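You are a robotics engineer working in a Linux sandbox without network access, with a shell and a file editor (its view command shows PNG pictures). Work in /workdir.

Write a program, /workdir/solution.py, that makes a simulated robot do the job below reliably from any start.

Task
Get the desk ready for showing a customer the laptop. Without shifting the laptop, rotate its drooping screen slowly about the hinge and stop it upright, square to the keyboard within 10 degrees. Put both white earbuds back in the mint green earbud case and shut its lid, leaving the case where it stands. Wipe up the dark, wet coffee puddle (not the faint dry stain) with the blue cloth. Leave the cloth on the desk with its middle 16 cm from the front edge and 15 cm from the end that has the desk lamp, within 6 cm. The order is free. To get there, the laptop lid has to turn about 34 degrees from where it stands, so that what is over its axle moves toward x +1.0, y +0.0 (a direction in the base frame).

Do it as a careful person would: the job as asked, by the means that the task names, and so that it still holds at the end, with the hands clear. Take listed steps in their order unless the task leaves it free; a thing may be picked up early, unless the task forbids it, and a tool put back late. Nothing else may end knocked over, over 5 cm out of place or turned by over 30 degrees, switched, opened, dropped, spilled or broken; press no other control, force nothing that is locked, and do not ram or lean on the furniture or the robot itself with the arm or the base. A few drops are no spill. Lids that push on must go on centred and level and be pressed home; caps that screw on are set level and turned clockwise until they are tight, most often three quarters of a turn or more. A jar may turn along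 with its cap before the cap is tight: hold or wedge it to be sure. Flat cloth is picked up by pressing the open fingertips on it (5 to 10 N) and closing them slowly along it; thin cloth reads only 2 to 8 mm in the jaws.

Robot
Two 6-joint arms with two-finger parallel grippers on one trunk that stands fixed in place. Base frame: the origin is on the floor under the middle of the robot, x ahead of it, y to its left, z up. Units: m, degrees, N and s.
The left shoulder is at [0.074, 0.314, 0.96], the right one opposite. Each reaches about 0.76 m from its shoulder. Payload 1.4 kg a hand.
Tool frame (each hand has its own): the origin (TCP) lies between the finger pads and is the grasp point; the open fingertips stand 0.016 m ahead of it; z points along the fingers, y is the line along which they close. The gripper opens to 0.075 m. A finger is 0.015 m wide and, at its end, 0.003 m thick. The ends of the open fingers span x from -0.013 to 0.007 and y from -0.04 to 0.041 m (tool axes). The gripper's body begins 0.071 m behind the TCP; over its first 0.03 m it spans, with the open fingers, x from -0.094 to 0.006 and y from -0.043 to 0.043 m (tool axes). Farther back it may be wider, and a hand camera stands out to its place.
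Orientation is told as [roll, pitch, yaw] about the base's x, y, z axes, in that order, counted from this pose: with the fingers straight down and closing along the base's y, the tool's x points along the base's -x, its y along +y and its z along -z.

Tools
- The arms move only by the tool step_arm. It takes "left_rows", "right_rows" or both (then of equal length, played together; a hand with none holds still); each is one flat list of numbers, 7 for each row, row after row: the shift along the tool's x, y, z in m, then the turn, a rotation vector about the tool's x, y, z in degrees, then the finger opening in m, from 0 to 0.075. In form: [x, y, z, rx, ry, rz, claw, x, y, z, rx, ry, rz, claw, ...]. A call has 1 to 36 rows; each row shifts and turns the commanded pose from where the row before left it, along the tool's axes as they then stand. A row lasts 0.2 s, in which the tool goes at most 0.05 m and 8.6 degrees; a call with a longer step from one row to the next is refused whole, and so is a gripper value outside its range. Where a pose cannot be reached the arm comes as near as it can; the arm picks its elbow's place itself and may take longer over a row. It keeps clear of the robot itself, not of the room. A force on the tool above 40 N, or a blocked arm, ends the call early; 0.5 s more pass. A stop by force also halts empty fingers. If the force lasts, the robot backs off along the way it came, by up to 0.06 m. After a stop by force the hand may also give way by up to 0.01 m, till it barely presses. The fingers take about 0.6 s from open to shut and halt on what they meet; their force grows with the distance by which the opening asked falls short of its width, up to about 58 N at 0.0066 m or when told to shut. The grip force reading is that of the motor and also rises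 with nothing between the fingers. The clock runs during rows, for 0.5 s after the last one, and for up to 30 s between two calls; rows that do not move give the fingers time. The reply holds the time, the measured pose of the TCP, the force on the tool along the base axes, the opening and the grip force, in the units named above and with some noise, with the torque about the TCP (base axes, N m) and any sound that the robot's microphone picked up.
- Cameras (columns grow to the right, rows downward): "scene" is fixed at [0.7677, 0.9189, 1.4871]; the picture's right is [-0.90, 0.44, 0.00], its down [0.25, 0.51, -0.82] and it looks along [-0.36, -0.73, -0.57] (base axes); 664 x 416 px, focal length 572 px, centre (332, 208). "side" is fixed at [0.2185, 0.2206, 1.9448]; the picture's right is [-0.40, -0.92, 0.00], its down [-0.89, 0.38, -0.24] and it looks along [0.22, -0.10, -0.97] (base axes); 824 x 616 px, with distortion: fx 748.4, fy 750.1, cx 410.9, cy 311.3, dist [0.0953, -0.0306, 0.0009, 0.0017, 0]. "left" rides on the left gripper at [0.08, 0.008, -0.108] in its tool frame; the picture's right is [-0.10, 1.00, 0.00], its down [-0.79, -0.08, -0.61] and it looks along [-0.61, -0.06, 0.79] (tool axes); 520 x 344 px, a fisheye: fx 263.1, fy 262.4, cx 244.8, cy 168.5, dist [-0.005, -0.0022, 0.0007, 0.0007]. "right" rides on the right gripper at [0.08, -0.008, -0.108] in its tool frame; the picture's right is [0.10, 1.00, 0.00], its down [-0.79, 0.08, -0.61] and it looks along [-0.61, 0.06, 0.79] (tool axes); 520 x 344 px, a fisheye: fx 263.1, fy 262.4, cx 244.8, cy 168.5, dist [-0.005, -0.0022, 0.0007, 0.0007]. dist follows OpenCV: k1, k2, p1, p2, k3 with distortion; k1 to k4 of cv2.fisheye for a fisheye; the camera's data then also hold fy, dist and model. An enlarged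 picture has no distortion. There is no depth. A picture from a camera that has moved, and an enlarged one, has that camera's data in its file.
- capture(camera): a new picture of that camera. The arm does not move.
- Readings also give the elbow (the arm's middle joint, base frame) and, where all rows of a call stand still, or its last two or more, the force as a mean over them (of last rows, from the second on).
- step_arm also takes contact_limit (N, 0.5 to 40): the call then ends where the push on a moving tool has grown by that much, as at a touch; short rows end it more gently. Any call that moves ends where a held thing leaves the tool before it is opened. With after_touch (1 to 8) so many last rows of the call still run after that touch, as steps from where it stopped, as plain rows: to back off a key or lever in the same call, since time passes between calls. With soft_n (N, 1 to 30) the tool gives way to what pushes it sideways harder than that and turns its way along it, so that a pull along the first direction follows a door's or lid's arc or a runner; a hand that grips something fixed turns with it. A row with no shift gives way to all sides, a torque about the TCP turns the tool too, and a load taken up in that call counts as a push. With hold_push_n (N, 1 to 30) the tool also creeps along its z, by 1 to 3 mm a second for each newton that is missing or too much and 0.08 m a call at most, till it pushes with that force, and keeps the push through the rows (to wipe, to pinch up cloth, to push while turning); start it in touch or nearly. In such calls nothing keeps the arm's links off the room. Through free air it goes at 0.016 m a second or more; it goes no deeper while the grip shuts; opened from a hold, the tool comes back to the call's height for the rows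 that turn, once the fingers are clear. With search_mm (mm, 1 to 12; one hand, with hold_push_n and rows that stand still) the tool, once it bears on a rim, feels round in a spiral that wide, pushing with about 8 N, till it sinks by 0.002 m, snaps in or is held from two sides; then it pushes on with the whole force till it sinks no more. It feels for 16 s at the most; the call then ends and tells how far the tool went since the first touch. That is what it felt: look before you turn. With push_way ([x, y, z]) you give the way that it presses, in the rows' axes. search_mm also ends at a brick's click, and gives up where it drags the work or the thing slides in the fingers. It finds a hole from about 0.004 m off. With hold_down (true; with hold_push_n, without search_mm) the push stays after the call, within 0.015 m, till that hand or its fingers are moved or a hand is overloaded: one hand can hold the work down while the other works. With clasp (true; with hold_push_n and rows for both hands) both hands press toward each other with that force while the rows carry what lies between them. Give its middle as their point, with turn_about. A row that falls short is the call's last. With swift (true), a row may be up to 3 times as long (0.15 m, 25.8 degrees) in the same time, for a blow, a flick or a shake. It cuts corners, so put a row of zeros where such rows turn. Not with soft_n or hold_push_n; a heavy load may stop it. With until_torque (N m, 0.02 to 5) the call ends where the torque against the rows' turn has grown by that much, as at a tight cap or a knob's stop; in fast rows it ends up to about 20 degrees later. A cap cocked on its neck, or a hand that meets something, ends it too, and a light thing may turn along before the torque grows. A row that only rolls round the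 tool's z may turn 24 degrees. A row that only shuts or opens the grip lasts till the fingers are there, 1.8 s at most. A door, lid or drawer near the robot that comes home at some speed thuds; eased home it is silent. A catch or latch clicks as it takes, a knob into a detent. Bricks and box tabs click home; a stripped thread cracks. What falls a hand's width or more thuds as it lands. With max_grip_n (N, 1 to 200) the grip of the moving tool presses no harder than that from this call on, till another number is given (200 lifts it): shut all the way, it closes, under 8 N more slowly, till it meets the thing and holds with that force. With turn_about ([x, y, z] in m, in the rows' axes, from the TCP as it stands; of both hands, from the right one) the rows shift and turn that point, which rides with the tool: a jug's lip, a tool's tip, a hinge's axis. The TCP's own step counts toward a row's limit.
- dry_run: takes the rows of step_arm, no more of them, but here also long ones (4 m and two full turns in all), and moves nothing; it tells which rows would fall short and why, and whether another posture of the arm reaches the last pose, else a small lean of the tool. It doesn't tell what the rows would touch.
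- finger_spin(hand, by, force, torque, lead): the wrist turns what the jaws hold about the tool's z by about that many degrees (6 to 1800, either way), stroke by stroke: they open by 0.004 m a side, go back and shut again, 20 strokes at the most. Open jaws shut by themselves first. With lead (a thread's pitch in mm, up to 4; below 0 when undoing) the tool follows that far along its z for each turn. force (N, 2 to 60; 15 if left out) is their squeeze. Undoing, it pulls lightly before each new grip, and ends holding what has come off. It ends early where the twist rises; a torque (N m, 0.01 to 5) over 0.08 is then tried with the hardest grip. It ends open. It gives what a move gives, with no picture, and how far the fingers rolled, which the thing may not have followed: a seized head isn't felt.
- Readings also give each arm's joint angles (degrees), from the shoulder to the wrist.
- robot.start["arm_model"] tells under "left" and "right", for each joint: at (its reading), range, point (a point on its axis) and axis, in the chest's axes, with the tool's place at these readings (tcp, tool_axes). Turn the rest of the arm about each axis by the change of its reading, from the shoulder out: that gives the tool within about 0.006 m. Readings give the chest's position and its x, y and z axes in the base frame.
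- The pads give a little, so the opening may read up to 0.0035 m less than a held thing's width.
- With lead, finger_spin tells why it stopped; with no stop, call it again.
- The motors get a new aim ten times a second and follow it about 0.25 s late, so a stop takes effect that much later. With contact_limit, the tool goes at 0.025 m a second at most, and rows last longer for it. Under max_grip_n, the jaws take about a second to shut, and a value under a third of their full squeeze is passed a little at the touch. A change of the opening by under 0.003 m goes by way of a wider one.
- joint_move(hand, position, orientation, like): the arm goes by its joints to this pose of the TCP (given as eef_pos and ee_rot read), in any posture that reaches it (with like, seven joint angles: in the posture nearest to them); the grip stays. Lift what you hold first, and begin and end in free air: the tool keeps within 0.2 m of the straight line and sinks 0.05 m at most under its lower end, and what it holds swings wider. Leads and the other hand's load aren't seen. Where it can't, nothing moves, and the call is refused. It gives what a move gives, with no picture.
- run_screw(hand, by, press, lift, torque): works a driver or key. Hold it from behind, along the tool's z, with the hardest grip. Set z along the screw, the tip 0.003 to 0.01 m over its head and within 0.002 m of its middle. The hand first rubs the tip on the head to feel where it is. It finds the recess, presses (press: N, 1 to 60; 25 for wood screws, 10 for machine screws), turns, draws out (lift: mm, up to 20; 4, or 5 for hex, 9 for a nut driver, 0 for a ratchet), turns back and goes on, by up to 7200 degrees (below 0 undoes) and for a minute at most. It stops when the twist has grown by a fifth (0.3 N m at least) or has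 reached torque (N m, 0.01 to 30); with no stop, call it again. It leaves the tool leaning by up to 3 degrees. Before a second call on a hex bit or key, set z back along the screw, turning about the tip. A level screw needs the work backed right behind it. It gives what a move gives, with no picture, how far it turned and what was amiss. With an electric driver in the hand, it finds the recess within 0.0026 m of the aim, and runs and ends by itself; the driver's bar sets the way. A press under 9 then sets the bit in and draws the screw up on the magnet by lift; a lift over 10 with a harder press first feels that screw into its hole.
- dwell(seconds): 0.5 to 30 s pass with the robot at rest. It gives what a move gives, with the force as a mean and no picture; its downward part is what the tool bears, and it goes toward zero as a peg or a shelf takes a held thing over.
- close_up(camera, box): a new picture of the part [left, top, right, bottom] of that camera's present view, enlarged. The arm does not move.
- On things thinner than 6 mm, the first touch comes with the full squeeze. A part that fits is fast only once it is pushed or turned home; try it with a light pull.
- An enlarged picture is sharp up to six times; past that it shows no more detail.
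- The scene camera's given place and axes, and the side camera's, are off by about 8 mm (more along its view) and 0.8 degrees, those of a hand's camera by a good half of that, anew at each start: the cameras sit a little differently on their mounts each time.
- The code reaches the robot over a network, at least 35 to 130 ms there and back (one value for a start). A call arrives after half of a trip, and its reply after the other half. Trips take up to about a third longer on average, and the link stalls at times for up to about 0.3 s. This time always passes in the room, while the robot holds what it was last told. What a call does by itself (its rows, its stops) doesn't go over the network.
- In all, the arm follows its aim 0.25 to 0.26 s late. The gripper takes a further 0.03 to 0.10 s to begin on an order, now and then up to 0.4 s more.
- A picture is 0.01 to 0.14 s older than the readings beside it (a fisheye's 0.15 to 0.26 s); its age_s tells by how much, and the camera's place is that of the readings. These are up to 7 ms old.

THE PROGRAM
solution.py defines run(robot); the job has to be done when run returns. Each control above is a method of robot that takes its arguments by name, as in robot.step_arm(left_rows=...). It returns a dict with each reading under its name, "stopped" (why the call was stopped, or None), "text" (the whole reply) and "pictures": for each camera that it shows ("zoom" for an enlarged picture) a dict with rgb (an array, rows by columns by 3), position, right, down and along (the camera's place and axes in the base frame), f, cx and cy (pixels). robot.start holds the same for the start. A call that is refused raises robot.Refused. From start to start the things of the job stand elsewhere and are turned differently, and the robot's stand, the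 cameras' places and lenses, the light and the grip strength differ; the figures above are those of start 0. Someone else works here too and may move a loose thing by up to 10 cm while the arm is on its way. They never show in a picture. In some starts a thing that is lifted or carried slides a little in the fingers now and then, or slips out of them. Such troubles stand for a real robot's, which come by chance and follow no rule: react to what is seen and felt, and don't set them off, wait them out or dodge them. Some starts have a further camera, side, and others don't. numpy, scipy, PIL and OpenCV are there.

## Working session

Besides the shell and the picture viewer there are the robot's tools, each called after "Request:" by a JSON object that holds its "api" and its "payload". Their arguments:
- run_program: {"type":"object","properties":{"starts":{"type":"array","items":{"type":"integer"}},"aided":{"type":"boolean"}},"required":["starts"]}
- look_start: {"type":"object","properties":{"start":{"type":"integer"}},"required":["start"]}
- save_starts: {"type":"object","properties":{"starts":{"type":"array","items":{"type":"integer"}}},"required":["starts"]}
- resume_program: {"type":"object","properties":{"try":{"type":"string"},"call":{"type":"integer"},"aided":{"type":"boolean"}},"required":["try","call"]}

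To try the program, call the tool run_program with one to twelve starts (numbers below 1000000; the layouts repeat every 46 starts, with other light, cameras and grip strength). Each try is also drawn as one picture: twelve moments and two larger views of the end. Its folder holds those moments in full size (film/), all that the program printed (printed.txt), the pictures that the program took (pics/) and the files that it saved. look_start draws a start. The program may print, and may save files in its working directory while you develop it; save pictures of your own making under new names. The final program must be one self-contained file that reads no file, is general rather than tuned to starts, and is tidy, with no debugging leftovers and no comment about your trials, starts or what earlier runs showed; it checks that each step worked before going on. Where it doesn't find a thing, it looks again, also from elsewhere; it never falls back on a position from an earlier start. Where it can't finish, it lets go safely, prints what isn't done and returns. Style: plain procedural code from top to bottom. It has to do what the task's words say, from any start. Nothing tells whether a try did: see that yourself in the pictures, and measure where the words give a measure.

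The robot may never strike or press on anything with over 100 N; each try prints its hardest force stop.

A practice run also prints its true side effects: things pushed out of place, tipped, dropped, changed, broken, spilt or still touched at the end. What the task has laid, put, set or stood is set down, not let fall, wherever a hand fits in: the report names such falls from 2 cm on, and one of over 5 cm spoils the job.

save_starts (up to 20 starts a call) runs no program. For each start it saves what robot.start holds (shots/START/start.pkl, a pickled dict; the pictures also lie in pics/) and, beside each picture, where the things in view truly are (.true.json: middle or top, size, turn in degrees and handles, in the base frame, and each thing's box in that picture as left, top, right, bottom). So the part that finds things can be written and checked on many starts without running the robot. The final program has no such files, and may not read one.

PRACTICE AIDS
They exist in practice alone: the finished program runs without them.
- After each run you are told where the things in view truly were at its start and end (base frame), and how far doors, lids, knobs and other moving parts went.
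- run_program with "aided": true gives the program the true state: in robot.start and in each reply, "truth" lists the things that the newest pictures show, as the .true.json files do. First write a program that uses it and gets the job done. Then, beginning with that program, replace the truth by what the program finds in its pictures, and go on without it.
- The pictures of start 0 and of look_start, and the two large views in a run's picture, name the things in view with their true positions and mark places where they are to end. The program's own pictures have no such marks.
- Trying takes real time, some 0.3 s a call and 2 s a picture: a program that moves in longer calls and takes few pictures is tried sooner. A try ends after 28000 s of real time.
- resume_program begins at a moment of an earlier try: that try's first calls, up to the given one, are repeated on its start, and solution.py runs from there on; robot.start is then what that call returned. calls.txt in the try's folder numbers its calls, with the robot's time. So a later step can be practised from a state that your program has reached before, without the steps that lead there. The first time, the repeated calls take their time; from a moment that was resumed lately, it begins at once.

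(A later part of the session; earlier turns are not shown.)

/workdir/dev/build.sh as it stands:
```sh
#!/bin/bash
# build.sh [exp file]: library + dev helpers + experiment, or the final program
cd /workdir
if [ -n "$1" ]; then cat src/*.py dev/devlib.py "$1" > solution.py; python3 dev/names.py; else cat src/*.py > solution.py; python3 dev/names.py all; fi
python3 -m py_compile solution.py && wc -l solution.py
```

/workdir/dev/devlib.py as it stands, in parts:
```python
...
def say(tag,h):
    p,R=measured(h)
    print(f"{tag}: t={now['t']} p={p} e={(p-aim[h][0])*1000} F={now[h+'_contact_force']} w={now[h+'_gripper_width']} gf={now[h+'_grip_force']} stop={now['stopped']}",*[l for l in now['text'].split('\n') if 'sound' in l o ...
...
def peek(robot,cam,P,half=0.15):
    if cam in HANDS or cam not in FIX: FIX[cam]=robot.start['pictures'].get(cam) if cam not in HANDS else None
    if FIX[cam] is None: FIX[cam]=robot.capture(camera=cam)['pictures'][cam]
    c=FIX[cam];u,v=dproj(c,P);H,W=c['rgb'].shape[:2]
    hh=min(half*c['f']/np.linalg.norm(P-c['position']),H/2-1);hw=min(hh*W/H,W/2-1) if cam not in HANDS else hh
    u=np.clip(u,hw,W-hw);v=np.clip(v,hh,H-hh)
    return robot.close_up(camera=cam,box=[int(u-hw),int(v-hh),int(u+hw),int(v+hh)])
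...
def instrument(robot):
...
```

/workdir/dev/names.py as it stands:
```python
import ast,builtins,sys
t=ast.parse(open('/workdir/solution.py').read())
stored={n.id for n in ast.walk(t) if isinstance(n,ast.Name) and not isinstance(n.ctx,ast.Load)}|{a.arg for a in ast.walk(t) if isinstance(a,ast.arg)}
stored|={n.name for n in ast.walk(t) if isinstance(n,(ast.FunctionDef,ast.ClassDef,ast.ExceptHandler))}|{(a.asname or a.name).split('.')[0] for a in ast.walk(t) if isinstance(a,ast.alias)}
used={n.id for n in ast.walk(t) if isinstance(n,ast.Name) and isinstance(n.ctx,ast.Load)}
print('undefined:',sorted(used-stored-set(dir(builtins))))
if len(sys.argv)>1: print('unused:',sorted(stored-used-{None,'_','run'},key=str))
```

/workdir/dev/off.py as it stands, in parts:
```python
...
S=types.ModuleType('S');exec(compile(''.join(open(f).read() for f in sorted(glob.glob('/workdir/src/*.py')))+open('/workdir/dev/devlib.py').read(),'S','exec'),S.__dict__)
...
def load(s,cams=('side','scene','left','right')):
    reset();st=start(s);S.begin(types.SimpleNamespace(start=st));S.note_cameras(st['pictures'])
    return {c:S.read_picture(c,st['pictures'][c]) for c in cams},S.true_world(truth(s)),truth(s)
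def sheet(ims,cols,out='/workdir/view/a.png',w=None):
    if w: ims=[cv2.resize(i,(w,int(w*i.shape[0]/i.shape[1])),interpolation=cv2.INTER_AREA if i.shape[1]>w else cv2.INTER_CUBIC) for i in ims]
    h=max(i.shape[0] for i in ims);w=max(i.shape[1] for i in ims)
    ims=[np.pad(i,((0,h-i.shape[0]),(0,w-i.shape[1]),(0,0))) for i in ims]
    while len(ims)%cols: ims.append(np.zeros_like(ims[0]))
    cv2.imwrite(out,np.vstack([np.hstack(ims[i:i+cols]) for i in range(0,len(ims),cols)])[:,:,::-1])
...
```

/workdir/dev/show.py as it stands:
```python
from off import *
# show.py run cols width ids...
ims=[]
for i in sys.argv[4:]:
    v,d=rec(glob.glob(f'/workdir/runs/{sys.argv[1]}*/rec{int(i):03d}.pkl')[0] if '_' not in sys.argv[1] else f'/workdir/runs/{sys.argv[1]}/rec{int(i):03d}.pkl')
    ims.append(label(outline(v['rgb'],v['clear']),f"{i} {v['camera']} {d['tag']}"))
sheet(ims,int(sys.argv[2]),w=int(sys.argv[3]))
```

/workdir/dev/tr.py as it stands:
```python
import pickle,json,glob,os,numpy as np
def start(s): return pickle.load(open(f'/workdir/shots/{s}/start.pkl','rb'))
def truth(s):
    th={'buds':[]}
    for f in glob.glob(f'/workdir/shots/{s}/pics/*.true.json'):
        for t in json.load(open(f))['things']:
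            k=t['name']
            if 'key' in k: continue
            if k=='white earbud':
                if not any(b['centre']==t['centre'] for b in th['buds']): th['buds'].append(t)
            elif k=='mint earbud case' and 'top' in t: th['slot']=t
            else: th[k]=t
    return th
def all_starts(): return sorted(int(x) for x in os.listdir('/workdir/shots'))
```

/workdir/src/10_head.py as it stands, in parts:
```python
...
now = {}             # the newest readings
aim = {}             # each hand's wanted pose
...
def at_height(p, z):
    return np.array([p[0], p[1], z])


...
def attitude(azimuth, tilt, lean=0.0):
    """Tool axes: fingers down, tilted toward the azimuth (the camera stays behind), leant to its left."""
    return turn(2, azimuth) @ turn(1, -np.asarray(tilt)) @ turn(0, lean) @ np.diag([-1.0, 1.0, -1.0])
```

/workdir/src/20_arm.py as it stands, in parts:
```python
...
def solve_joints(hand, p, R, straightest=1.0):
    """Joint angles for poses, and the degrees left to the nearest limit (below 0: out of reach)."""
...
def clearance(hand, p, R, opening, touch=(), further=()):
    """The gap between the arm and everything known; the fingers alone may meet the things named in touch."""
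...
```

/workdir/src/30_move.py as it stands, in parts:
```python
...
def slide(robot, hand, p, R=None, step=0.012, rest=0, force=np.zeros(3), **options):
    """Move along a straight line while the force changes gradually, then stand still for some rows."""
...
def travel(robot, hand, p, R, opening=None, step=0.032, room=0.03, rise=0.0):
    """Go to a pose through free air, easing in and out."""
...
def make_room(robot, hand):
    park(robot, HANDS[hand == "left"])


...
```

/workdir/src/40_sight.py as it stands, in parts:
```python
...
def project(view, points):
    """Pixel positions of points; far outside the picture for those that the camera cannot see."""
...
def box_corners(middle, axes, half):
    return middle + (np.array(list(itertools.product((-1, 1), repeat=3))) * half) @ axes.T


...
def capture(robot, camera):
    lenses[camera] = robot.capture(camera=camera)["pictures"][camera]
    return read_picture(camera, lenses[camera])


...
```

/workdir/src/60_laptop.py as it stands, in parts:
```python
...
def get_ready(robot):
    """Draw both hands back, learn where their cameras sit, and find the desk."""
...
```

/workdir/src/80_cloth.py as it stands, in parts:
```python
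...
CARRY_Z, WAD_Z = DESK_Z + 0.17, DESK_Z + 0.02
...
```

Request:
{"api": "run_program", "payload": {"starts": [53,75,48,63]}}

```text
start 53: the program ran to its end; ended at 659 s after 279 calls; force stops 2, the hardest at 47 N; side effects: none; picture: runs/024_start53/film.png
truly, at the start (base frame, m): laptop lid middle [0.604, -0.039, 0.844], turned to 55.9 degrees (shut 0.0, open 115.0); white earbud middle [0.345, -0.245, 0.755], turned -158.0 degrees; mint earbud case top [0.257, -0.424, 0.752], turned -9.0 degrees; white earbud middle [0.435, -0.269, 0.755], turned -12.0 degrees; mint earbud case lid middle [0.263, -0.379, 0.785], turned to 110.5 degrees (shut 0.0, open 125.0); folded blue wiping cloth middle [0.428, -0.477, 0.753], its own corners [[0.411, -0.37, 0.751], [0.407, -0.375, 0.753], [0.411, -0.377, 0.754], [0.416, -0.377, 0.756]], 27% lying open; desk front corner top [0.212, -0.354, 0.75], turned -135.0 degrees; marker pen middle [0.541, -0.272, 0.759], turned -129.0 degrees; mint earbud case middle [0.256, -0.427, 0.757], turned -9.0 degrees; laptop delete key middle [0.547, -0.142, 0.765], slid to -0.0 (shut 0.0, open 0.001); laptop backslash key middle [0.527, -0.116, 0.765], slid to -0.0 (shut 0.0, open 0.001); laptop backspace key middle [0.543, -0.124, 0.765], slid to -0.0 (shut 0.0, open 0.001); laptop enter key middle [0.519, -0.099, 0.765], slid to -0.0 (shut 0.0, open 0.001); laptop function twelve key middle [0.559, -0.13, 0.765], slid to -0.0 (shut 0.0, open 0.001); earbud case ring middle [0.246, -0.466, 0.752], turned to -0.0 degrees (shut 0.0, open 100.0); laptop right arrow key middle [0.485, -0.078, 0.765], slid to -0.0 (shut 0.0, open 0.001)
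truly, at the end (base frame, m): laptop lid middle [0.637, -0.071, 0.859], turned to 86.4 degrees (shut 0.0, open 115.0); white earbud middle [0.262, -0.443, 0.758], turned -41.0 degrees; mint earbud case top [0.26, -0.433, 0.752], turned -11.0 degrees; mint earbud case lid middle [0.26, -0.435, 0.773], turned to -0.0 degrees (shut 0.0, open 125.0); folded blue wiping cloth middle [0.199, -0.422, 0.767], its own corners [[0.158, -0.353, 0.757], [0.19, -0.351, 0.755], [0.209, -0.354, 0.751], [0.208, -0.367, 0.751]], 14% lying open; desk front corner top [0.212, -0.354, 0.75], turned -135.0 degrees; kitchen scale tare button middle [0.201, -0.624, 0.769], slid to -0.0 (shut 0.0, open 0.002); earbud case ring middle [0.248, -0.475, 0.752], turned to -0.0 degrees (shut 0.0, open 100.0); mint earbud case middle [0.259, -0.437, 0.757], turned -11.0 degrees
truly, parts that move: laptop lid turns from 0 (shut) to 115 (open) degrees: 55.9 at the start, 55.9 to 96.7 on the way, 86.4 at the end; mint earbud case lid turns from 0 (shut) to 125 (open) degrees: 110.5 at the start, -0 to 111.1 on the way, -0 at the end; laptop delete key slides from 0 (shut) to 1 (open) mm: -0 at the start, -0 to -0 on the way, -0 at the end; laptop backslash key slides from 0 (shut) to 1 (open) mm: -0 at the start, -0 to -0 on the way, -0 at the end; laptop backspace key slides from 0 (shut) to 1 (open) mm: -0 at the start, -0 to -0 on the way, -0 at the end; laptop enter key slides from 0 (shut) to 1 (open) mm: -0 at the start, -0 to -0 on the way, -0 at the end; laptop function twelve key slides from 0 (shut) to 1 (open) mm: -0 at the start, -0 to -0 on the way, -0 at the end; earbud case ring turns from 0 (shut) to 100 (open) degrees: -0 at the start, -0 to 7.7 on the way, -0 at the end
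Not done: wiping up the puddle and putting the cloth by (the cloth is not to be seen).

start 75: the program ran to its end; ended at 307 s after 146 calls; force stops 0; side effects: none; picture: runs/024_start75/film.png
truly, at the start (base frame, m): laptop lid middle [0.505, 0.3, 0.844], turned to 55.9 degrees (shut 0.0, open 115.0); white earbud middle [0.4, -0.187, 0.755], turned -25.0 degrees; mint earbud case top [0.524, -0.164, 0.752], turned 38.0 degrees; white earbud middle [0.48, 0.016, 0.755], turned 89.0 degrees; mint earbud case lid middle [0.497, -0.129, 0.785], turned to 110.5 degrees (shut 0.0, open 125.0); folded blue wiping cloth middle [0.69, -0.135, 0.753], its own corners [[0.603, -0.071, 0.751], [0.603, -0.078, 0.753], [0.607, -0.076, 0.754], [0.611, -0.073, 0.756]], 27% lying open; desk front corner top [0.45, -0.2, 0.75], turned -90.0 degrees; laptop space key middle [0.452, 0.312, 0.765], slid to -0.0 (shut 0.0, open 0.001); laptop second alt key middle [0.452, 0.263, 0.765], slid to -0.0 (shut 0.0, open 0.001); laptop menu key middle [0.452, 0.246, 0.765], slid to -0.0 (shut 0.0, open 0.001); laptop left arrow key middle [0.448, 0.227, 0.765], slid to -0.0 (shut 0.0, open 0.001); laptop alt key middle [0.452, 0.362, 0.765], slid to -0.0 (shut 0.0, open 0.001); laptop middle [0.464, 0.3, 0.758], turned -90.0 degrees; laptop n key middle [0.469, 0.297, 0.765], slid to -0.0 (shut 0.0, open 0.001); laptop b key middle [0.469, 0.313, 0.765], slid to -0.0 (shut 0.0, open 0.001); laptop m key middle [0.469, 0.28, 0.765], slid to -0.0 (shut 0.0, open 0.001)
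truly, at the end (base frame, m): laptop lid middle [0.562, 0.3, 0.859], turned to 93.4 degrees (shut 0.0, open 115.0); white earbud middle [0.532, -0.167, 0.758], turned 4.0 degrees; mint earbud case top [0.528, -0.169, 0.752], turned 31.0 degrees; white earbud middle [0.52, -0.169, 0.758], turned -175.0 degrees; mint earbud case lid middle [0.529, -0.17, 0.773], turned to -0.0 degrees (shut 0.0, open 125.0); folded blue wiping cloth middle [0.469, -0.305, 0.765], its own corners [[0.429, -0.284, 0.751], [0.438, -0.259, 0.751], [0.442, -0.25, 0.755], [0.456, -0.245, 0.752]], 13% lying open; desk front corner top [0.45, -0.2, 0.75], turned -90.0 degrees; laptop control key middle [0.452, 0.412, 0.765], slid to -0.0 (shut 0.0, open 0.001); laptop fn key middle [0.452, 0.395, 0.765], slid to -0.0 (shut 0.0, open 0.001); laptop sys key middle [0.452, 0.378, 0.765], slid to -0.0 (shut 0.0, open 0.001); laptop shift key middle [0.469, 0.404, 0.765], slid to -0.0 (shut 0.0, open 0.001); laptop alt key middle [0.452, 0.362, 0.765], slid to -0.0 (shut 0.0, open 0.001)
truly, parts that move: laptop lid turns from 0 (shut) to 115 (open) degrees: 55.9 at the start, 55.9 to 93.4 on the way, 93.4 at the end; mint earbud case lid turns from 0 (shut) to 125 (open) degrees: 110.5 at the start, -0 to 111.6 on the way, -0 at the end; laptop space key slides from 0 (shut) to 1 (open) mm: -0 at the start, -0 to -0 on the way, -0 at the end; laptop second alt key slides from 0 (shut) to 1 (open) mm: -0 at the start, -0 to -0 on the way, -0 at the end; laptop menu key slides from 0 (shut) to 1 (open) mm: -0 at the start, -0 to -0 on the way, -0 at the end; laptop left arrow key slides from 0 (shut) to 1 (open) mm: -0 at the start, -0 to -0 on the way, -0 at the end; laptop alt key slides from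 0 (shut) to 1 (open) mm: -0 at the start, -0 to -0 on the way, -0 at the end; laptop n key slides from 0 (shut) to 1 (open) mm: -0 at the start, -0 to -0 on the way, -0 at the end

start 48: the program ran to its end; ended at 404 s after 182 calls; force stops 0; side effects: none; picture: runs/024_start48/film.png
truly, at the start (base frame, m): laptop lid middle [0.505, 0.4, 0.844], turned to 55.9 degrees (shut 0.0, open 115.0); white earbud middle [0.515, -0.018, 0.755], turned 128.0 degrees; mint earbud case top [0.383, -0.112, 0.752], turned 129.0 degrees; white earbud middle [0.55, 0.121, 0.755], turned 22.0 degrees; mint earbud case lid middle [0.348, -0.14, 0.785], turned to 110.5 degrees (shut 0.0, open 125.0); folded blue wiping cloth middle [0.69, -0.035, 0.753], its own corners [[0.603, 0.029, 0.751], [0.603, 0.022, 0.753], [0.607, 0.024, 0.754], [0.611, 0.027, 0.756]], 27% lying open; desk front corner top [0.45, -0.1, 0.75], turned -90.0 degrees; laptop control key middle [0.452, 0.512, 0.765], slid to -0.0 (shut 0.0, open 0.001); laptop fn key middle [0.452, 0.495, 0.765], slid to -0.0 (shut 0.0, open 0.001); laptop sys key middle [0.452, 0.478, 0.765], slid to -0.0 (shut 0.0, open 0.001); laptop shift key middle [0.469, 0.504, 0.765], slid to -0.0 (shut 0.0, open 0.001); laptop alt key middle [0.452, 0.462, 0.765], slid to -0.0 (shut 0.0, open 0.001); laptop z key middle [0.469, 0.478, 0.765], slid to -0.0 (shut 0.0, open 0.001); laptop caps key middle [0.487, 0.508, 0.765], slid to -0.0 (shut 0.0, open 0.001); mint earbud case middle [0.386, -0.11, 0.757], turned 129.0 degrees; laptop x key middle [0.469, 0.462, 0.765], slid to -0.0 (shut 0.0, open 0.001)
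truly, at the end (base frame, m): laptop lid middle [0.558, 0.4, 0.859], turned to 91.0 degrees (shut 0.0, open 115.0); white earbud middle [0.393, -0.115, 0.758], turned 114.0 degrees; mint earbud case top [0.385, -0.11, 0.752], turned 129.0 degrees; white earbud middle [0.381, -0.103, 0.758], turned -57.0 degrees; mint earbud case lid middle [0.386, -0.109, 0.773], turned to -0.0 degrees (shut 0.0, open 125.0); folded blue wiping cloth middle [0.448, -0.244, 0.762], its own corners [[0.382, -0.258, 0.751], [0.376, -0.271, 0.751], [0.371, -0.222, 0.755], [0.388, -0.177, 0.751]], 16% lying open; desk front corner top [0.45, -0.1, 0.75], turned -90.0 degrees; laptop control key middle [0.452, 0.512, 0.765], slid to -0.0 (shut 0.0, open 0.001); laptop fn key middle [0.452, 0.495, 0.765], slid to -0.0 (shut 0.0, open 0.001); laptop sys key middle [0.452, 0.478, 0.765], slid to -0.0 (shut 0.0, open 0.001); laptop alt key middle [0.452, 0.462, 0.765], slid to -0.0 (shut 0.0, open 0.001); laptop shift key middle [0.469, 0.504, 0.765], slid to -0.0 (shut 0.0, open 0.001); laptop z key middle [0.469, 0.478, 0.765], slid to -0.0 (shut 0.0, open 0.001); laptop x key middle [0.47, 0.462, 0.765], slid to -0.0 (shut 0.0, open 0.001); laptop space key middle [0.452, 0.412, 0.765], slid to -0.0 (shut 0.0, open 0.001); laptop caps key middle [0.487, 0.508, 0.765], slid to -0.0 (shut 0.0, open 0.001)
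truly, parts that move: laptop lid turns from 0 (shut) to 115 (open) degrees: 55.9 at the start, 55.9 to 91 on the way, 91 at the end; mint earbud case lid turns from 0 (shut) to 125 (open) degrees: 110.5 at the start, -0 to 110.5 on the way, -0 at the end; laptop control key slides from 0 (shut) to 1 (open) mm: -0 at the start, -0 to -0 on the way, -0 at the end; laptop fn key slides from 0 (shut) to 1 (open) mm: -0 at the start, -0 to -0 on the way, -0 at the end; laptop sys key slides from 0 (shut) to 1 (open) mm: -0 at the start, -0 to -0 on the way, -0 at the end; laptop shift key slides from 0 (shut) to 1 (open) mm: -0 at the start, -0 to -0 on the way, -0 at the end; laptop alt key slides from 0 (shut) to 1 (open) mm: -0 at the start, -0 to -0 on the way, -0 at the end; laptop z key slides from 0 (shut) to 1 (open) mm: -0 at the start, -0 to -0 on the way, -0 at the end

start 63: the program ran to its end; ended at 346 s after 149 calls; force stops 0; side effects: none; picture: runs/024_start63/film.png
truly, at the start (base frame, m): laptop lid middle [0.505, 0.3, 0.844], turned to 55.9 degrees (shut 0.0, open 115.0); white earbud middle [0.427, -0.032, 0.755], turned 15.0 degrees; mint earbud case top [0.403, -0.135, 0.752], turned -27.0 degrees; white earbud middle [0.537, 0.045, 0.755], turned 27.0 degrees; mint earbud case lid middle [0.423, -0.095, 0.785], turned to 110.5 degrees (shut 0.0, open 125.0); folded blue wiping cloth middle [0.69, -0.135, 0.753], its own corners [[0.603, -0.071, 0.751], [0.603, -0.078, 0.753], [0.607, -0.076, 0.754], [0.611, -0.073, 0.756]], 27% lying open; desk front corner top [0.45, -0.2, 0.75], turned -90.0 degrees; earbud case ring middle [0.38, -0.172, 0.752], turned to -0.0 degrees (shut 0.0, open 100.0); laptop space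 key middle [0.452, 0.312, 0.765], slid to -0.0 (shut 0.0, open 0.001); laptop second alt key middle [0.452, 0.263, 0.765], slid to -0.0 (shut 0.0, open 0.001); laptop menu key middle [0.452, 0.246, 0.765], slid to -0.0 (shut 0.0, open 0.001); laptop left arrow key middle [0.448, 0.227, 0.765], slid to -0.0 (shut 0.0, open 0.001); laptop alt key middle [0.452, 0.362, 0.765], slid to -0.0 (shut 0.0, open 0.001); laptop middle [0.464, 0.3, 0.758], turned -90.0 degrees; laptop n key middle [0.469, 0.297, 0.765], slid to -0.0 (shut 0.0, open 0.001); laptop b key middle [0.469, 0.313, 0.765], slid to -0.0 (shut 0.0, open 0.001)
truly, at the end (base frame, m): laptop lid middle [0.562, 0.3, 0.859], turned to 93.2 degrees (shut 0.0, open 115.0); white earbud middle [0.394, -0.148, 0.758], turned -86.0 degrees; mint earbud case top [0.401, -0.139, 0.752], turned -25.0 degrees; white earbud middle [0.406, -0.133, 0.758], turned 80.0 degrees; mint earbud case lid middle [0.4, -0.14, 0.773], turned to -0.0 degrees (shut 0.0, open 125.0); folded blue wiping cloth middle [0.471, -0.327, 0.763], its own corners [[0.399, -0.296, 0.751], [0.409, -0.28, 0.751], [0.417, -0.264, 0.752], [0.425, -0.258, 0.752]], 16% lying open; desk front corner top [0.45, -0.2, 0.75], turned -90.0 degrees; laptop control key middle [0.452, 0.412, 0.765], slid to -0.0 (shut 0.0, open 0.001); laptop fn key middle [0.452, 0.395, 0.765], slid to -0.0 (shut 0.0, open 0.001); laptop sys key middle [0.452, 0.378, 0.765], slid to -0.0 (shut 0.0, open 0.001); laptop shift key middle [0.469, 0.404, 0.765], slid to -0.0 (shut 0.0, open 0.001); laptop alt key middle [0.452, 0.362, 0.765], slid to -0.0 (shut 0.0, open 0.001); laptop z key middle [0.469, 0.378, 0.765], slid to -0.0 (shut 0.0, open 0.001); laptop caps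 key middle [0.487, 0.408, 0.765], slid to -0.0 (shut 0.0, open 0.001)
truly, parts that move: laptop lid turns from 0 (shut) to 115 (open) degrees: 55.9 at the start, 55.9 to 93.2 on the way, 93.2 at the end; mint earbud case lid turns from 0 (shut) to 125 (open) degrees: 110.5 at the start, -0 to 110.6 on the way, -0 at the end; earbud case ring turns from 0 (shut) to 100 (open) degrees: -0 at the start, -0 to 1.3 on the way, -0 at the end; laptop space key slides from 0 (shut) to 1 (open) mm: -0 at the start, -0 to -0 on the way, -0 at the end; laptop second alt key slides from 0 (shut) to 1 (open) mm: -0 at the start, -0 to -0 on the way, -0 at the end; laptop menu key slides from 0 (shut) to 1 (open) mm: -0 at the start, -0 to -0 on the way, -0 at the end; laptop left arrow key slides from 0 (shut) to 1 (open) mm: -0 at the start, -0 to -0 on the way, -0 at the end; laptop alt key slides from 0 (shut) to 1 (open) mm: -0 at the start, -0 to -0 on the way, -0 at the end
```

```bash
cd /workdir; cut -c1-210 runs/024_start53/log.txt
```

```text
5 #4 get_ready at=-79.2 -456.4 750.0 ya=-44.7 [-2.6  3.   4.6] [-3.1 -4.   1.9]
17 #5 look_at_laptop at=643.3 -78.2 767.0 ya=-45.5 an=55.6
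68 #6 look_at_laptop at=643.0 -79.7 767.0 ya=-46 an=96.1
111 #7 look_at_laptop at=644.5 -83.1 767.0 ya=-45.2 an=85.4
115 #8 find_puddle side [ 93.4 524.6] area 51
115 #9 find_cloth side [372.8 335.4] area 237
122 #11 see_case True r at=249.9 -441.9 759.7 ya=84.8 an=114 mi=0.288 sh=1 err [-5.7  1.8  0.2]
122 #11 look_into_case []
127 #12 loose_buds ['at=430.3 -265.0 755.6 ya=261 co=0.814 li=0.953', 'at=341.6 -255.0 755.6 ya=108 co=0.828 li=0.952']
136 #13 see_bud True r at=440.8 -261.3 760.5 ya=260 ed=1.05
139 #14 see_bud True r at=438.8 -258.6 760.0 ya=260 ed=1.05
144 #14 touch_down pick_bud r want [ 439.  -257.3  771.2] err [-6.3 -1.4 -2.4] F [-2.9, 0.2, 6.3]
144 #15 see_bud_between_fingers [ 437.7 -259.2  757.9] miss [ 1.7  5.3 -1. ]
148 #15 touch_down pick_bud r want [ 442.6 -256.7  768.8] err [-3.8 -1.4 -0.2] F [-1.8, -0.3, 6.3]
148 #16 see_bud_between_fingers [ 437.1 -259.7  757.6] miss [-0.5 -1.2 -0.2]
154 #16 pick_bud right az -100 tilt 12 lean -0 head [ 0.5 -0.  11.1] stem [-0.98 -0.    0.21] w 0.0114
165 #17 see_case True r at=252.8 -439.5 766.8 ya=84.4 an=109 mi=0.555 sh=0.461 err [-2.9 -0.4 -0.3]
167 #18 see_case True r at=250.4 -438.7 763.4 ya=78.2 an=109 mi=0.844 sh=0.376 err [-0.9 -0.9  0.4]
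172 #18 settle drop_in_case az 66 tilt 18 lean 0 [-0.5  0.2 -0. ]
175 #18 settle drop_in_case az 66 tilt 18 lean 0 [-0.1  0.5  0.2]
178 #18 drop_in_case right az 66 tilt 18 lean 0 body [[-6.9, 9.1], [11.5, 4.2]]
184 #19 see_case True r at=246.7 -443.1 758.4 ya=83.4 an=113 mi=0.304 sh=1 err [-1.4  1.7  0.1]
184 #19 look_into_case [([-6.7, 8.7], -21, 1.01)]
188 #20 loose_buds ['at=341.6 -254.6 755.6 ya=111 co=0.833 li=0.939']
200 #21 see_bud True r at=353.9 -247.5 761.7 ya=114 ed=1.04
203 #22 see_bud True r at=351.4 -247.3 760.5 ya=112 ed=1.04
207 #22 touch_down pick_bud r want [ 352.  -248.5  771.7] err [-6.9 -2.7 -2. ] F [-0.2, 0.0, 6.2]
207 #23 see_bud_between_fingers [ 349.1 -247.6  758.8] miss [-0.2 -5.4 -0.5]
212 #23 touch_down pick_bud r want [ 355.1 -247.   769.7] err [-5.9 -1.7 -0.2] F [-3.3, -1.2, 6.7]
212 #24 see_bud_between_fingers [ 348.8 -246.6  758.4] miss [-0.7 -0.7 -0.1]
217 #24 pick_bud right az 114 tilt 12 lean -0 head [ 0.3 -0.  11.3] stem [-0.98 -0.01  0.21] w 0.0111
234 #25 see_case True r at=252.3 -438.4 765.4 ya=82.7 an=115 mi=0.2 sh=0.408 err [ 1.3 -0.7  3. ]
236 #26 see_case True r at=250.4 -441.0 766.2 ya=82 an=115 mi=0.261 sh=0.685 err [ 2.  -2.2  0.9]
242 #26 settle drop_in_case az -130 tilt 12 lean 0 [-1.1  0.8  0.4]
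244 #26 settle drop_in_case az -130 tilt 12 lean -0 [ 0.5 -0.7  0.1]
247 #26 drop_in_case right az -130 tilt 12 lean -0 body [[3.2, -12.3], [-13.2, -2.7]]
251 #27 see_case True r at=255.6 -445.6 759.1 ya=83.1 an=113 mi=0.309 sh=1 err [ 0.  -0.7  1.3]
251 #27 look_into_case [([-3.9, -6.9], 151, 1.02), ([-6.2, 9.7], -21, 1.02)]
255 #28 see_case True r at=268.1 -438.5 766.5 ya=83.2 an=114 mi=0.435 sh=0.802 err [ 1.  -1.8  2.9]
260 #28 settle shut_lid az -7 tilt -5 lean -15 [-0.6  0.1 -0.2]
270 #28 heard: click
276 #29 see_case True r at=253.6 -453.2 760.4 ya=80.7 an=1.24 mi=0.279 sh=1 err [-0.1 -2.9  0.9]
281 #30 find_puddle side [ 93.4 524.6] area 52
281 #31 find_cloth side [372.8 335.4] area 234
289 #32 come_over_cloth right [ 18. -18.   0.]
294 #32 touch_down pinch_cloth r want [ 434.3 -495.7  772.8] err [-7.1  2.7  1.3] F [-1.2, 0.7, 11.5]
311 #32 pinch_cloth right w 0.0054
323 #32 touch_down wipe r want [ 340.6 -163.5  784.8] err [-9.1 -2.4 -5.9] F [-3.4, -2.3, 10.1]
346 #32 wipe right az 42 tilt 24 lean 0
354 #34 look_for_coffee side [104.7 569.8] area 4.2
368 #34 touch_down wipe r want [ 377.5 -134.9  784.8] err [-8.2 -3.4 -5.9] F [-4.0, -0.9, 12.4]
383 #34 wipe right az 27 tilt 24 lean 0
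391 #36 look_for_coffee side 0 area 0.0
397 #36 TROUBLE in lay_cloth send : the right arm stopped early (stopped in row 13 (right hand): the force on the tool passed its limit at 47 N (the readings are from after the stop); the commanded pose is now 
412 #37 find_cloth side [383.6 325. ] area 122
412 #39 look_for_coffee side 0 area 0.0
419 #40 come_over_cloth right [ 12. -18.   0.]
424 #40 touch_down pinch_cloth r want [ 428.8 -510.5  772.8] err [-2.2 -2.4 -1. ] F [-2.8, 1.0, 13.9]
427 #40 TROUBLE in pinch_cloth send : the right arm stopped early (stopped in row 1 (right hand): the held thing left the tool; the commanded pose is now the measured one)
435 #41 find_cloth side [383.6 323.6] area 114
435 #43 look_for_coffee side 0 area 0.0
442 #44 come_over_cloth right [ 12. -18.   0.]
448 #44 touch_down pinch_cloth r want [ 427.7 -511.5  772.8] err [-11.    3.6  -2.2] F [-2.8, 2.6, 16.5]
451 #44 TROUBLE in pinch_cloth send : the right arm stopped early (stopped in row 1 (right hand): the held thing left the tool; the commanded pose is now the measured one)
459 #45 find_cloth side [386.1 322.4] area 120
459 #47 look_for_coffee side 0 area 0.0
467 #48 come_over_cloth right [ 18. -24.   0.]
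472 #48 touch_down pinch_cloth r want [ 434.7 -520.1  772.8] err [-8.2  1.5 -2.3] F [-1.4, 0.6, 16.6]
474 #48 TROUBLE in pinch_cloth send : the right arm stopped early (stopped in row 2 (right hand): the held thing left the tool; the commanded pose is now the measured one)
483 #49 find_cloth side [390.  317.9] area 124
483 #51 look_for_coffee side 0 area 0.0
490 #52 come_over_cloth right [ 12. -18.   0.]
496 #52 touch_down pinch_cloth r want [ 428.3 -520.   772.8] err [-11.3   4.6  -2.6] F [1.0, 1.0, 17.6]
500 #52 TROUBLE in pinch_cloth send : the right arm stopped early (stopped in row 2 (right hand): the held thing left the tool; the commanded pose is now the measured one)
508 #53 find_cloth side [391.1 312.4] area 119
508 #55 look_for_coffee side 0 area 0.0
515 #56 come_over_cloth right [ 18. -18.   0.]
520 #56 touch_down pinch_cloth r want [ 431.3 -524.6  772.8] err [-8.2  2.3 -2.6] F [-3.4, 2.4, 16.0]
524 #56 TROUBLE in pinch_cloth send : the right arm stopped early (stopped in row 2 (right hand): the held thing left the tool; the commanded pose is now the measured one)
532 #57 find_cloth side [395.5 302.6] area 116
532 #59 look_for_coffee side 0 area 0.0
540 #60 come_over_cloth right [ 18. -18.   0.]
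546 #60 touch_down pinch_cloth r want [ 427.7 -534.5  772.8] err [-6.8  2.4 -2.3] F [-2.7, 3.4, 15.4]
557 #60 pinch_cloth right w 0.0078
565 #60 TROUBLE in lay_cloth send : the right arm stopped early (stopped in row 13 (right hand): the force on the tool passed its limit at 46 N (the readings are from after the stop); the commanded pose is now 
580 #61 find_cloth side [398.  298.4] area 100
580 #63 look_for_coffee side 0 area 0.0
587 #64 come_over_cloth right [ 18. -24.   0.]
593 #64 touch_down pinch_cloth r want [ 426.4 -545.2  772.8] err [-6.6  1.5 -2.6] F [-0.7, 2.5, 19.0]
603 #64 pinch_cloth right w 0.0087
612 #64 touch_down lay_cloth r want [ 140.9 -449.6  785.9] err [-2.7  3.9 80.4] F [-3.7, -6.5, 31.3]
619 #64 lay_cloth right az -94 tilt -6 lean 0 tip [150.2 161.3]
622 #65 find_cloth False
622 #66 find_cloth False
628 #67 find_cloth False
630 #68 find_cloth False
634 #69 find_cloth False
636 #70 find_cloth False
640 #71 find_cloth False
643 #72 find_cloth False
648 #73 find_cloth False
651 #74 find_cloth False
651 #74 TROUBLE in  search : the cloth is not to be seen
```

View /workdir/runs/024_start53/film.png

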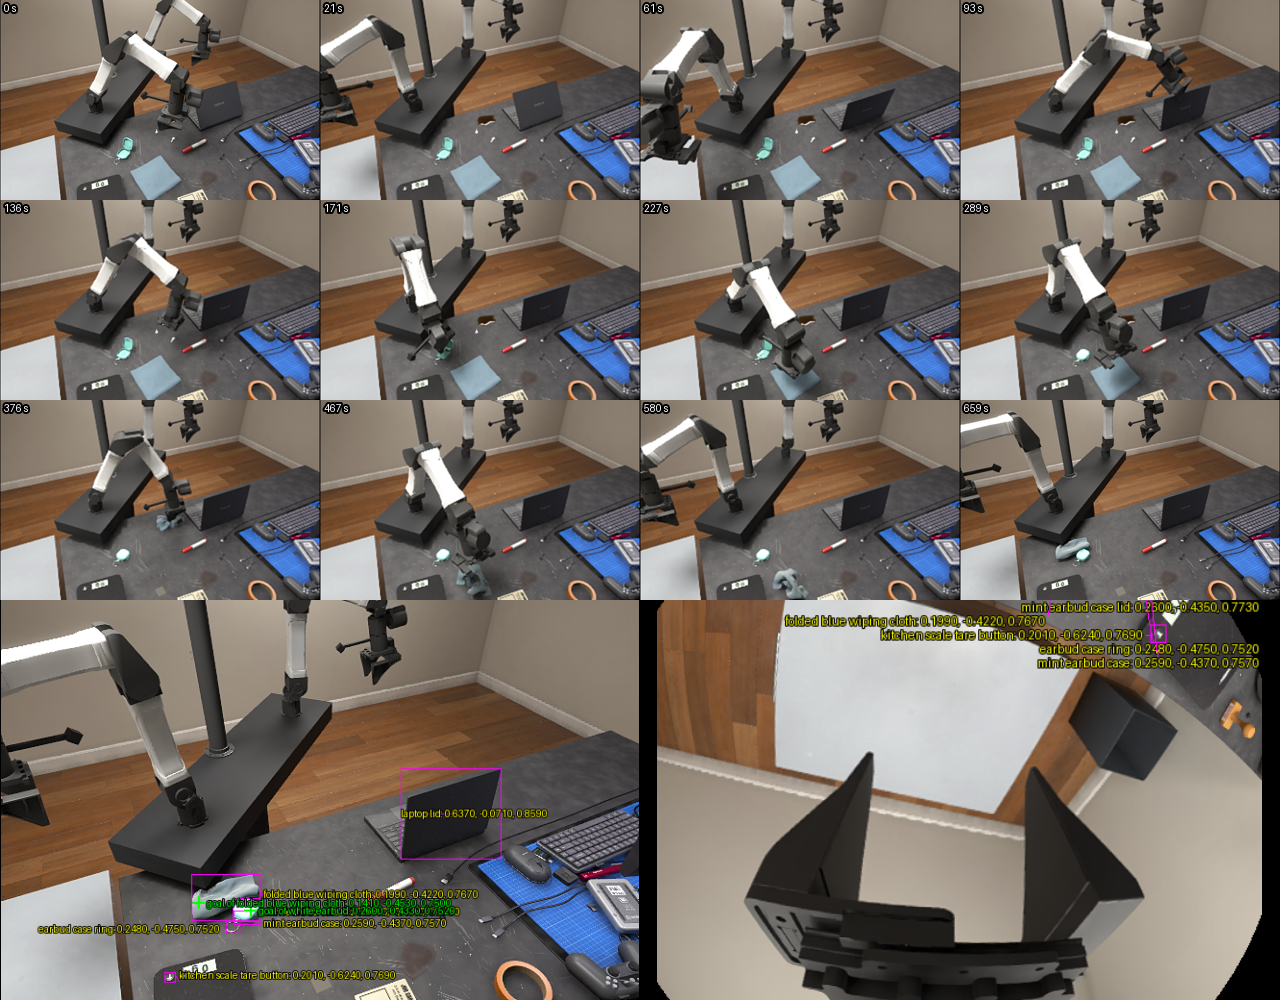

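```bash
cd /workdir/dev && cat off.py | head -60; grep -n "stopped\|force" ../runs/024_start53/calls.txt | head; cat > t22.py <<'EOF'
from off import *
ims=[]
for n in (7,42):
    vs=load(n)[0]
    for v in (vs if isinstance(vs,list) else vs.values()):
        if v['camera'] in('side','scene'):
            im=v['rgb'].copy();C=S.box_corners(*S.BASE_PLATE);px=S.project(v,C)
            k=3;c=S.project(v,np.array([0.15,-0.42,0.82]))
            im=cv2.resize(im,None,fx=k,fy=k,interpolation=cv2.INTER_CUBIC)
            im=np.uint8(np.clip((im/255.)**0.6*255,0,255))
            for i in range(8):
                for j in range(i):
                    if bin(i^j).count('1')==1 and px[i,0]>-999 and px[j,0]>-999: cv2.line(im,tuple(np.int32(px[i]*k)),tuple(np.int32(px[j]*k)),(255,0,0),1)
            x,y=np.int32(c*k);im=np.pad(im,((400,400),(400,400),(0,0)))
            ims.append(im[y+100:y+700,x+100:x+700])
sheet(ims,2,w=600)
EOF
python3 t22.py
```

```text
# offline harness: from off import * ; S = the solution's library
import sys,types,glob,numpy as np,cv2
sys.path.insert(0,'/workdir/dev')
from tr import *
np.set_printoptions(precision=4,suppress=True,linewidth=200)
S=types.ModuleType('S');exec(compile(''.join(open(f).read() for f in sorted(glob.glob('/workdir/src/*.py')))+open('/workdir/dev/devlib.py').read(),'S','exec'),S.__dict__)
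def reset():
    for d in(S.now,S.aim,S.sent,S.jaws,S.world,S.mount,S.lenses,S.camera_in_hand): d.clear()
def load(s,cams=('side','scene','left','right')):
    reset();st=start(s);S.begin(types.SimpleNamespace(start=st));S.note_cameras(st['pictures'])
    return {c:S.read_picture(c,st['pictures'][c]) for c in cams},S.true_world(truth(s)),truth(s)
def sheet(ims,cols,out='/workdir/view/a.png',w=None):
    if w: ims=[cv2.resize(i,(w,int(w*i.shape[0]/i.shape[1])),interpolation=cv2.INTER_AREA if i.shape[1]>w else cv2.INTER_CUBIC) for i in ims]
    h=max(i.shape[0] for i in ims);w=max(i.shape[1] for i in ims)
    ims=[np.pad(i,((0,h-i.shape[0]),(0,w-i.shape[1]),(0,0))) for i in ims]
    while len(ims)%cols: ims.append(np.zeros_like(ims[0]))
    cv2.imwrite(out,np.vstack([np.hstack(ims[i:i+cols]) for i in range(0,len(ims),cols)])[:,:,::-1])
def label(im,t): im=np.ascontiguousarray(im);cv2.putText(im,str(t),(4,20),0,0.6,(255,255,0),2);return im
def outline(im,mask,c=(255,0,0)):
    im=np.ascontiguousarray(im).copy();cv2.drawContours(im,cv2.findContours(mask.astype(np.uint8),cv2.RETR_LIST,cv2.CHAIN_APPROX_NONE)[0],-1,c,1);return im
def rec(path):
    """state and view of one recorded picture"""
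    d=pickle.load(open(path,'rb'));reset();S.now.update(d.get('now') or fake_now(d));S.now.update(d['reply']);S.world.update(d['world']);S.mount.update(d['mount']);S.camera_in_hand.update(d['cih']);S.aim.update(d['aim'])
    S.holding.clear();S.holding.update(d.get('holding') or {h:1 for h in S.HANDS if 0.003<S.now[h+'_gripper_width']<0.015})
    cam=d['kw']['camera'];pic=d['reply']['pictures'];pic=pic.get('zoom',pic.get(cam))
    return S.read_picture(cam,pic),d
def run_truth(folder):
    return S.true_world(truth(int(folder.rstrip('/').split('start')[-1])%46))
def fake_now(d):
    n={}
    for h in S.HANDS:
        p,R=d['aim'][h];c=d['reply']['pictures'].get(h)
        if c: R=np.column_stack([c[k] for k in('right','down','along')])@d['cih'][h][1].T;p=c['position']-R@d['cih'][h][0]
        n[h+'_eef_pos']=p;n[h+'_ee_rot']=S.Rotation.from_matrix(R@S.attitude(0,0)).as_euler('xyz',degrees=True);n[h+'_gripper_width']=0.075
    return n
```

View /workdir/view/a.png

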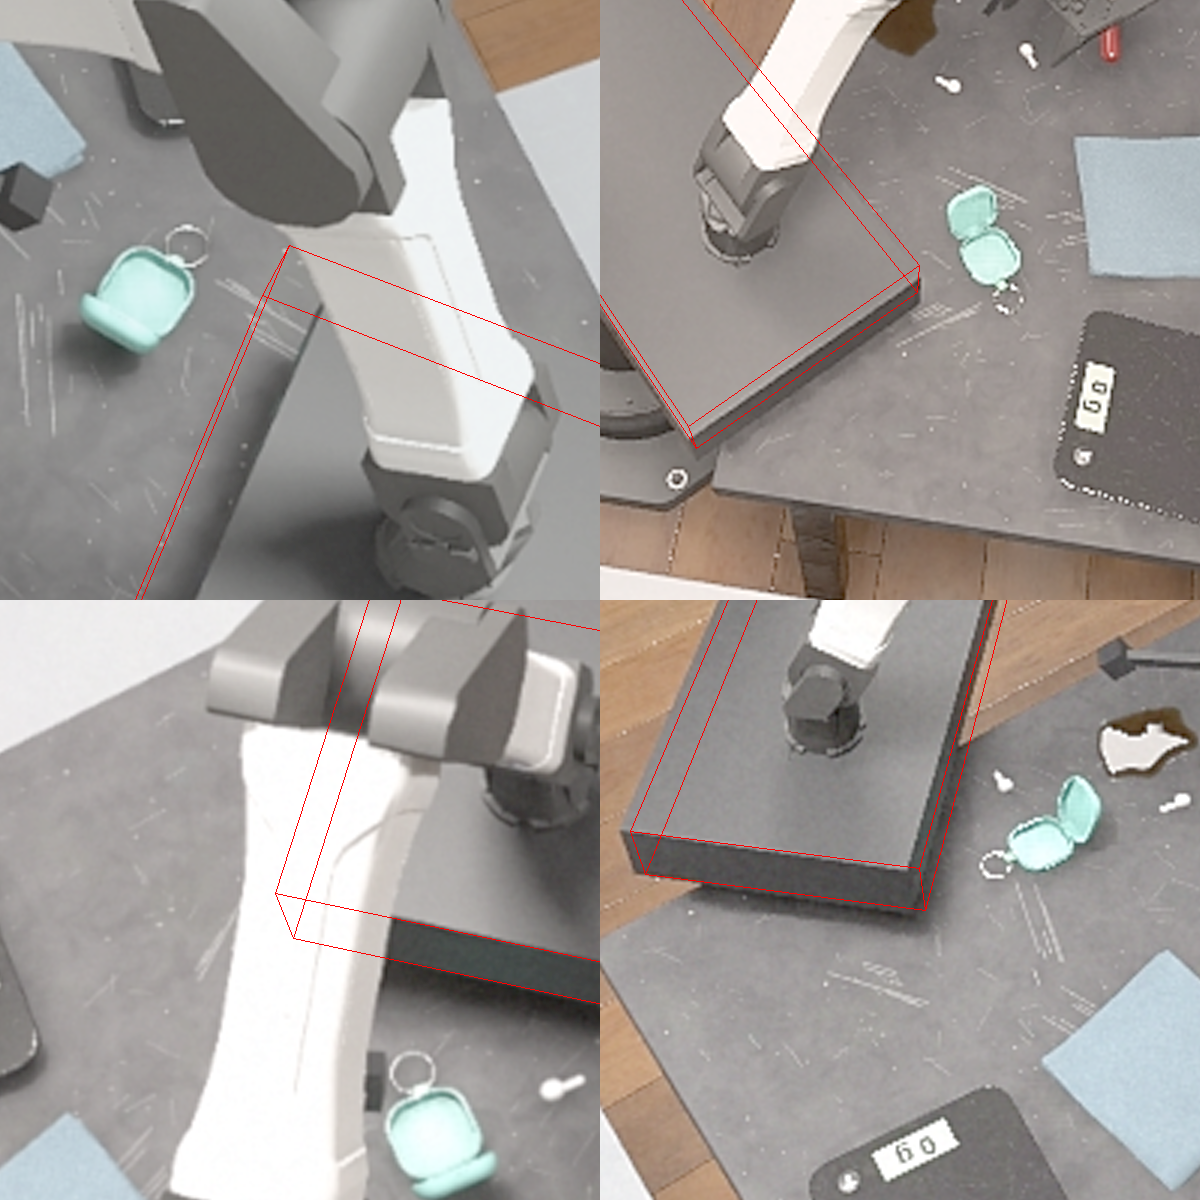

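```bash
cd /workdir && grep -n "39[4-9]\.\|40[0-2]\." runs/024_start53/calls.txt | cut -c1-200 | head; cat > dev/e_tmp.py <<'EOF'
def run(robot):
    robot=instrument(robot)
    get_ready(robot)
    h='right';make_room(robot,h)
    R=attitude(-94,-6);p=np.array([0.1409,-0.4496,0.7859])
    travel(robot,h,at_height(p,CARRY_Z),R,0.006)
    for z in (0.9,0.88,0.86,0.84,0.82,0.80):
        try: slide(robot,h,at_height(p,z),R,step=0.005,contact_limit=15)
        except Trouble as e: print(e)
        say(z,h);print(now[h+'_joint angles'],solve_joints(h,*aim[h])[0].round(1),clearance(h,at_height(p,z)[None],R[None],0.006))
        if z in(0.88,0.86,0.82): peek(robot,'scene',np.array([0.14,-0.42,0.9]),0.2)
        if now['stopped']: break
    peek(robot,'scene',np.array([0.14,-0.42,0.9]),0.2);peek(robot,'side',np.array([0.14,-0.42,0.9]),0.2);capture(robot,h)
EOF
dev/build.sh dev/e_tmp.py
```

```text
157:157 396.9 s step_arm
158:158 400.5 s step_arm
undefined: []
1778 solution.py
```

Request:
{"api": "run_program", "payload": {"starts": [53]}}

```text
start 53: the program ran to its end; ended at 20 s after 17 calls; force stops 0; side effects: none; picture: runs/025_start53/film.png
truly, at the start (base frame, m): laptop lid middle [0.604, -0.039, 0.844], turned to 55.9 degrees (shut 0.0, open 115.0); white earbud middle [0.345, -0.245, 0.755], turned -158.0 degrees; mint earbud case top [0.257, -0.424, 0.752], turned -9.0 degrees; white earbud middle [0.435, -0.269, 0.755], turned -12.0 degrees; mint earbud case lid middle [0.263, -0.379, 0.785], turned to 110.5 degrees (shut 0.0, open 125.0); folded blue wiping cloth middle [0.428, -0.477, 0.753], its own corners [[0.411, -0.37, 0.751], [0.407, -0.375, 0.753], [0.411, -0.377, 0.754], [0.416, -0.377, 0.756]], 27% lying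 open; desk front corner top [0.212, -0.354, 0.75], turned -135.0 degrees; marker pen middle [0.541, -0.272, 0.759], turned -129.0 degrees; mint earbud case middle [0.256, -0.427, 0.757], turned -9.0 degrees; laptop delete key middle [0.547, -0.142, 0.765], slid to -0.0 (shut 0.0, open 0.001); laptop backslash key middle [0.527, -0.116, 0.765], slid to -0.0 (shut 0.0, open 0.001); laptop backspace key middle [0.543, -0.124, 0.765], slid to -0.0 (shut 0.0, open 0.001); laptop enter key middle [0.519, -0.099, 0.765], slid to -0.0 (shut 0.0, open 0.001); laptop function twelve key middle [0.559, -0.13, 0.765], slid to -0.0 (shut 0.0, open 0.001); earbud case ring middle [0.246, -0.466, 0.752], turned to -0.0 degrees (shut 0.0, open 100.0); laptop right arrow key middle [0.485, -0.078, 0.765], slid to -0.0 (shut 0.0, open 0.001)
truly, at the end (base frame, m): laptop lid middle [0.604, -0.039, 0.844], turned to 55.9 degrees (shut 0.0, open 115.0); white earbud middle [0.345, -0.245, 0.755], turned -158.0 degrees; mint earbud case top [0.257, -0.424, 0.752], turned -9.0 degrees; white earbud middle [0.435, -0.269, 0.755], turned -12.0 degrees; mint earbud case lid middle [0.263, -0.379, 0.785], turned to 110.5 degrees (shut 0.0, open 125.0); folded blue wiping cloth middle [0.428, -0.477, 0.753], its own corners [[0.411, -0.37, 0.751], [0.407, -0.375, 0.753], [0.411, -0.377, 0.754], [0.416, -0.377, 0.756]], 27% lying open; desk front corner top [0.212, -0.354, 0.75], turned -135.0 degrees; earbud case ring middle [0.246, -0.466, 0.752], turned to -0.0 degrees (shut 0.0, open 100.0); mint earbud case middle [0.256, -0.427, 0.757], turned -9.0 degrees; kitchen scale tare button middle [0.201, -0.624, 0.769], slid to -0.0 (shut 0.0, open 0.002); kitchen scale middle [0.297, -0.658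, 0.759], turned -142.0 degrees; white screw pot middle [0.47, -0.661, 0.77], turned -135.0 degrees; marker pen middle [0.541, -0.272, 0.759], turned -129.0 degrees
truly, parts that move: laptop lid turns from 0 (shut) to 115 (open) degrees: 55.9 at the start, 55.9 to 55.9 on the way, 55.9 at the end; mint earbud case lid turns from 0 (shut) to 125 (open) degrees: 110.5 at the start, 110.5 to 110.5 on the way, 110.5 at the end; laptop delete key slides from 0 (shut) to 1 (open) mm: -0 at the start, -0 to -0 on the way, -0 at the end; laptop backslash key slides from 0 (shut) to 1 (open) mm: -0 at the start, -0 to -0 on the way, -0 at the end; laptop backspace key slides from 0 (shut) to 1 (open) mm: -0 at the start, -0 to -0 on the way, -0 at the end; laptop enter key slides from 0 (shut) to 1 (open) mm: -0 at the start, -0 to -0 on the way, -0 at the end; laptop function twelve key slides from 0 (shut) to 1 (open) mm: -0 at the start, -0 to -0 on the way, -0 at the end; earbud case ring turns from 0 (shut) to 100 (open) degrees: -0 at the start, -0 to -0 on the way, -0 at the end
0.9: t=14.5 p=[ 0.1405 -0.4476  0.8972] e=[-0.4  2.  -2.8] F=[0.0, 2.3, 1.3] w=0.0066 gf=0.1 stop=None
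[-70.0, -4.9, 0.0, 130.1, 61.0, 87.5, 24.0] [-70.   -5.4 116.   61.2   2.4  23.9] [0.0284]
0.88: t=16.1 p=[ 0.14  -0.448  0.877] e=[-0.9  1.6 -3. ] F=[0.7, -1.0, 1.9] w=0.0066 gf=0.1 stop=None
[-70.1, -2.9, 0.0, 133.3, 55.7, 87.5, 23.5] [-70.   -3.5 119.1  56.1   2.4  23.9] [0.0229]
0.86: t=17.8 p=[ 0.1414 -0.45    0.867 ] e=[ 0.5 -0.4  7. ] F=[-1.3, -1.2, 11.8] w=0.0066 gf=0.1 stop=None
[-70.0, -1.4, 0.0, 134.4, 53.0, 87.5, 23.9] [-70.   -1.1 122.   50.8   2.4  23.9] [0.0229]
the right arm stopped early (stopped in row 5 (right hand): the force on the tool changed by as much as was asked (hand on the robot's body); the commanded pose now lies on the row's line, as far along as the tool got)
0.84: t=19.6 p=[ 0.1398 -0.4474  0.869 ] e=[0. 0. 0.] F=[1.5, -4.3, 5.4] w=0.0066 gf=0.0 stop=stopped in row 5 (right hand): the force on the tool changed by as much as was asked (hand on the robot's body); the commanded pose now lies on the row's line, as far along as the tool got
[-70.5, -1.4, 0.0, 134.2, 54.1, 87.1, 23.7] [-70.5  -1.3 120.3  54.2   2.9  23.7] [0.0229]
```

```bash
cd /workdir/dev && ls ../runs/025_start53/ | head -30; python3 show.py 025_start53 3 500 5 6 7 8 9
```

```text
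calls.txt
film
film.png
log.txt
pics
printed.txt
rec001.pkl
rec002.pkl
rec003.pkl
rec004.pkl
rec005.pkl
rec006.pkl
rec007.pkl
rec008.pkl
rec009.pkl
solution.py
start.pkl
```

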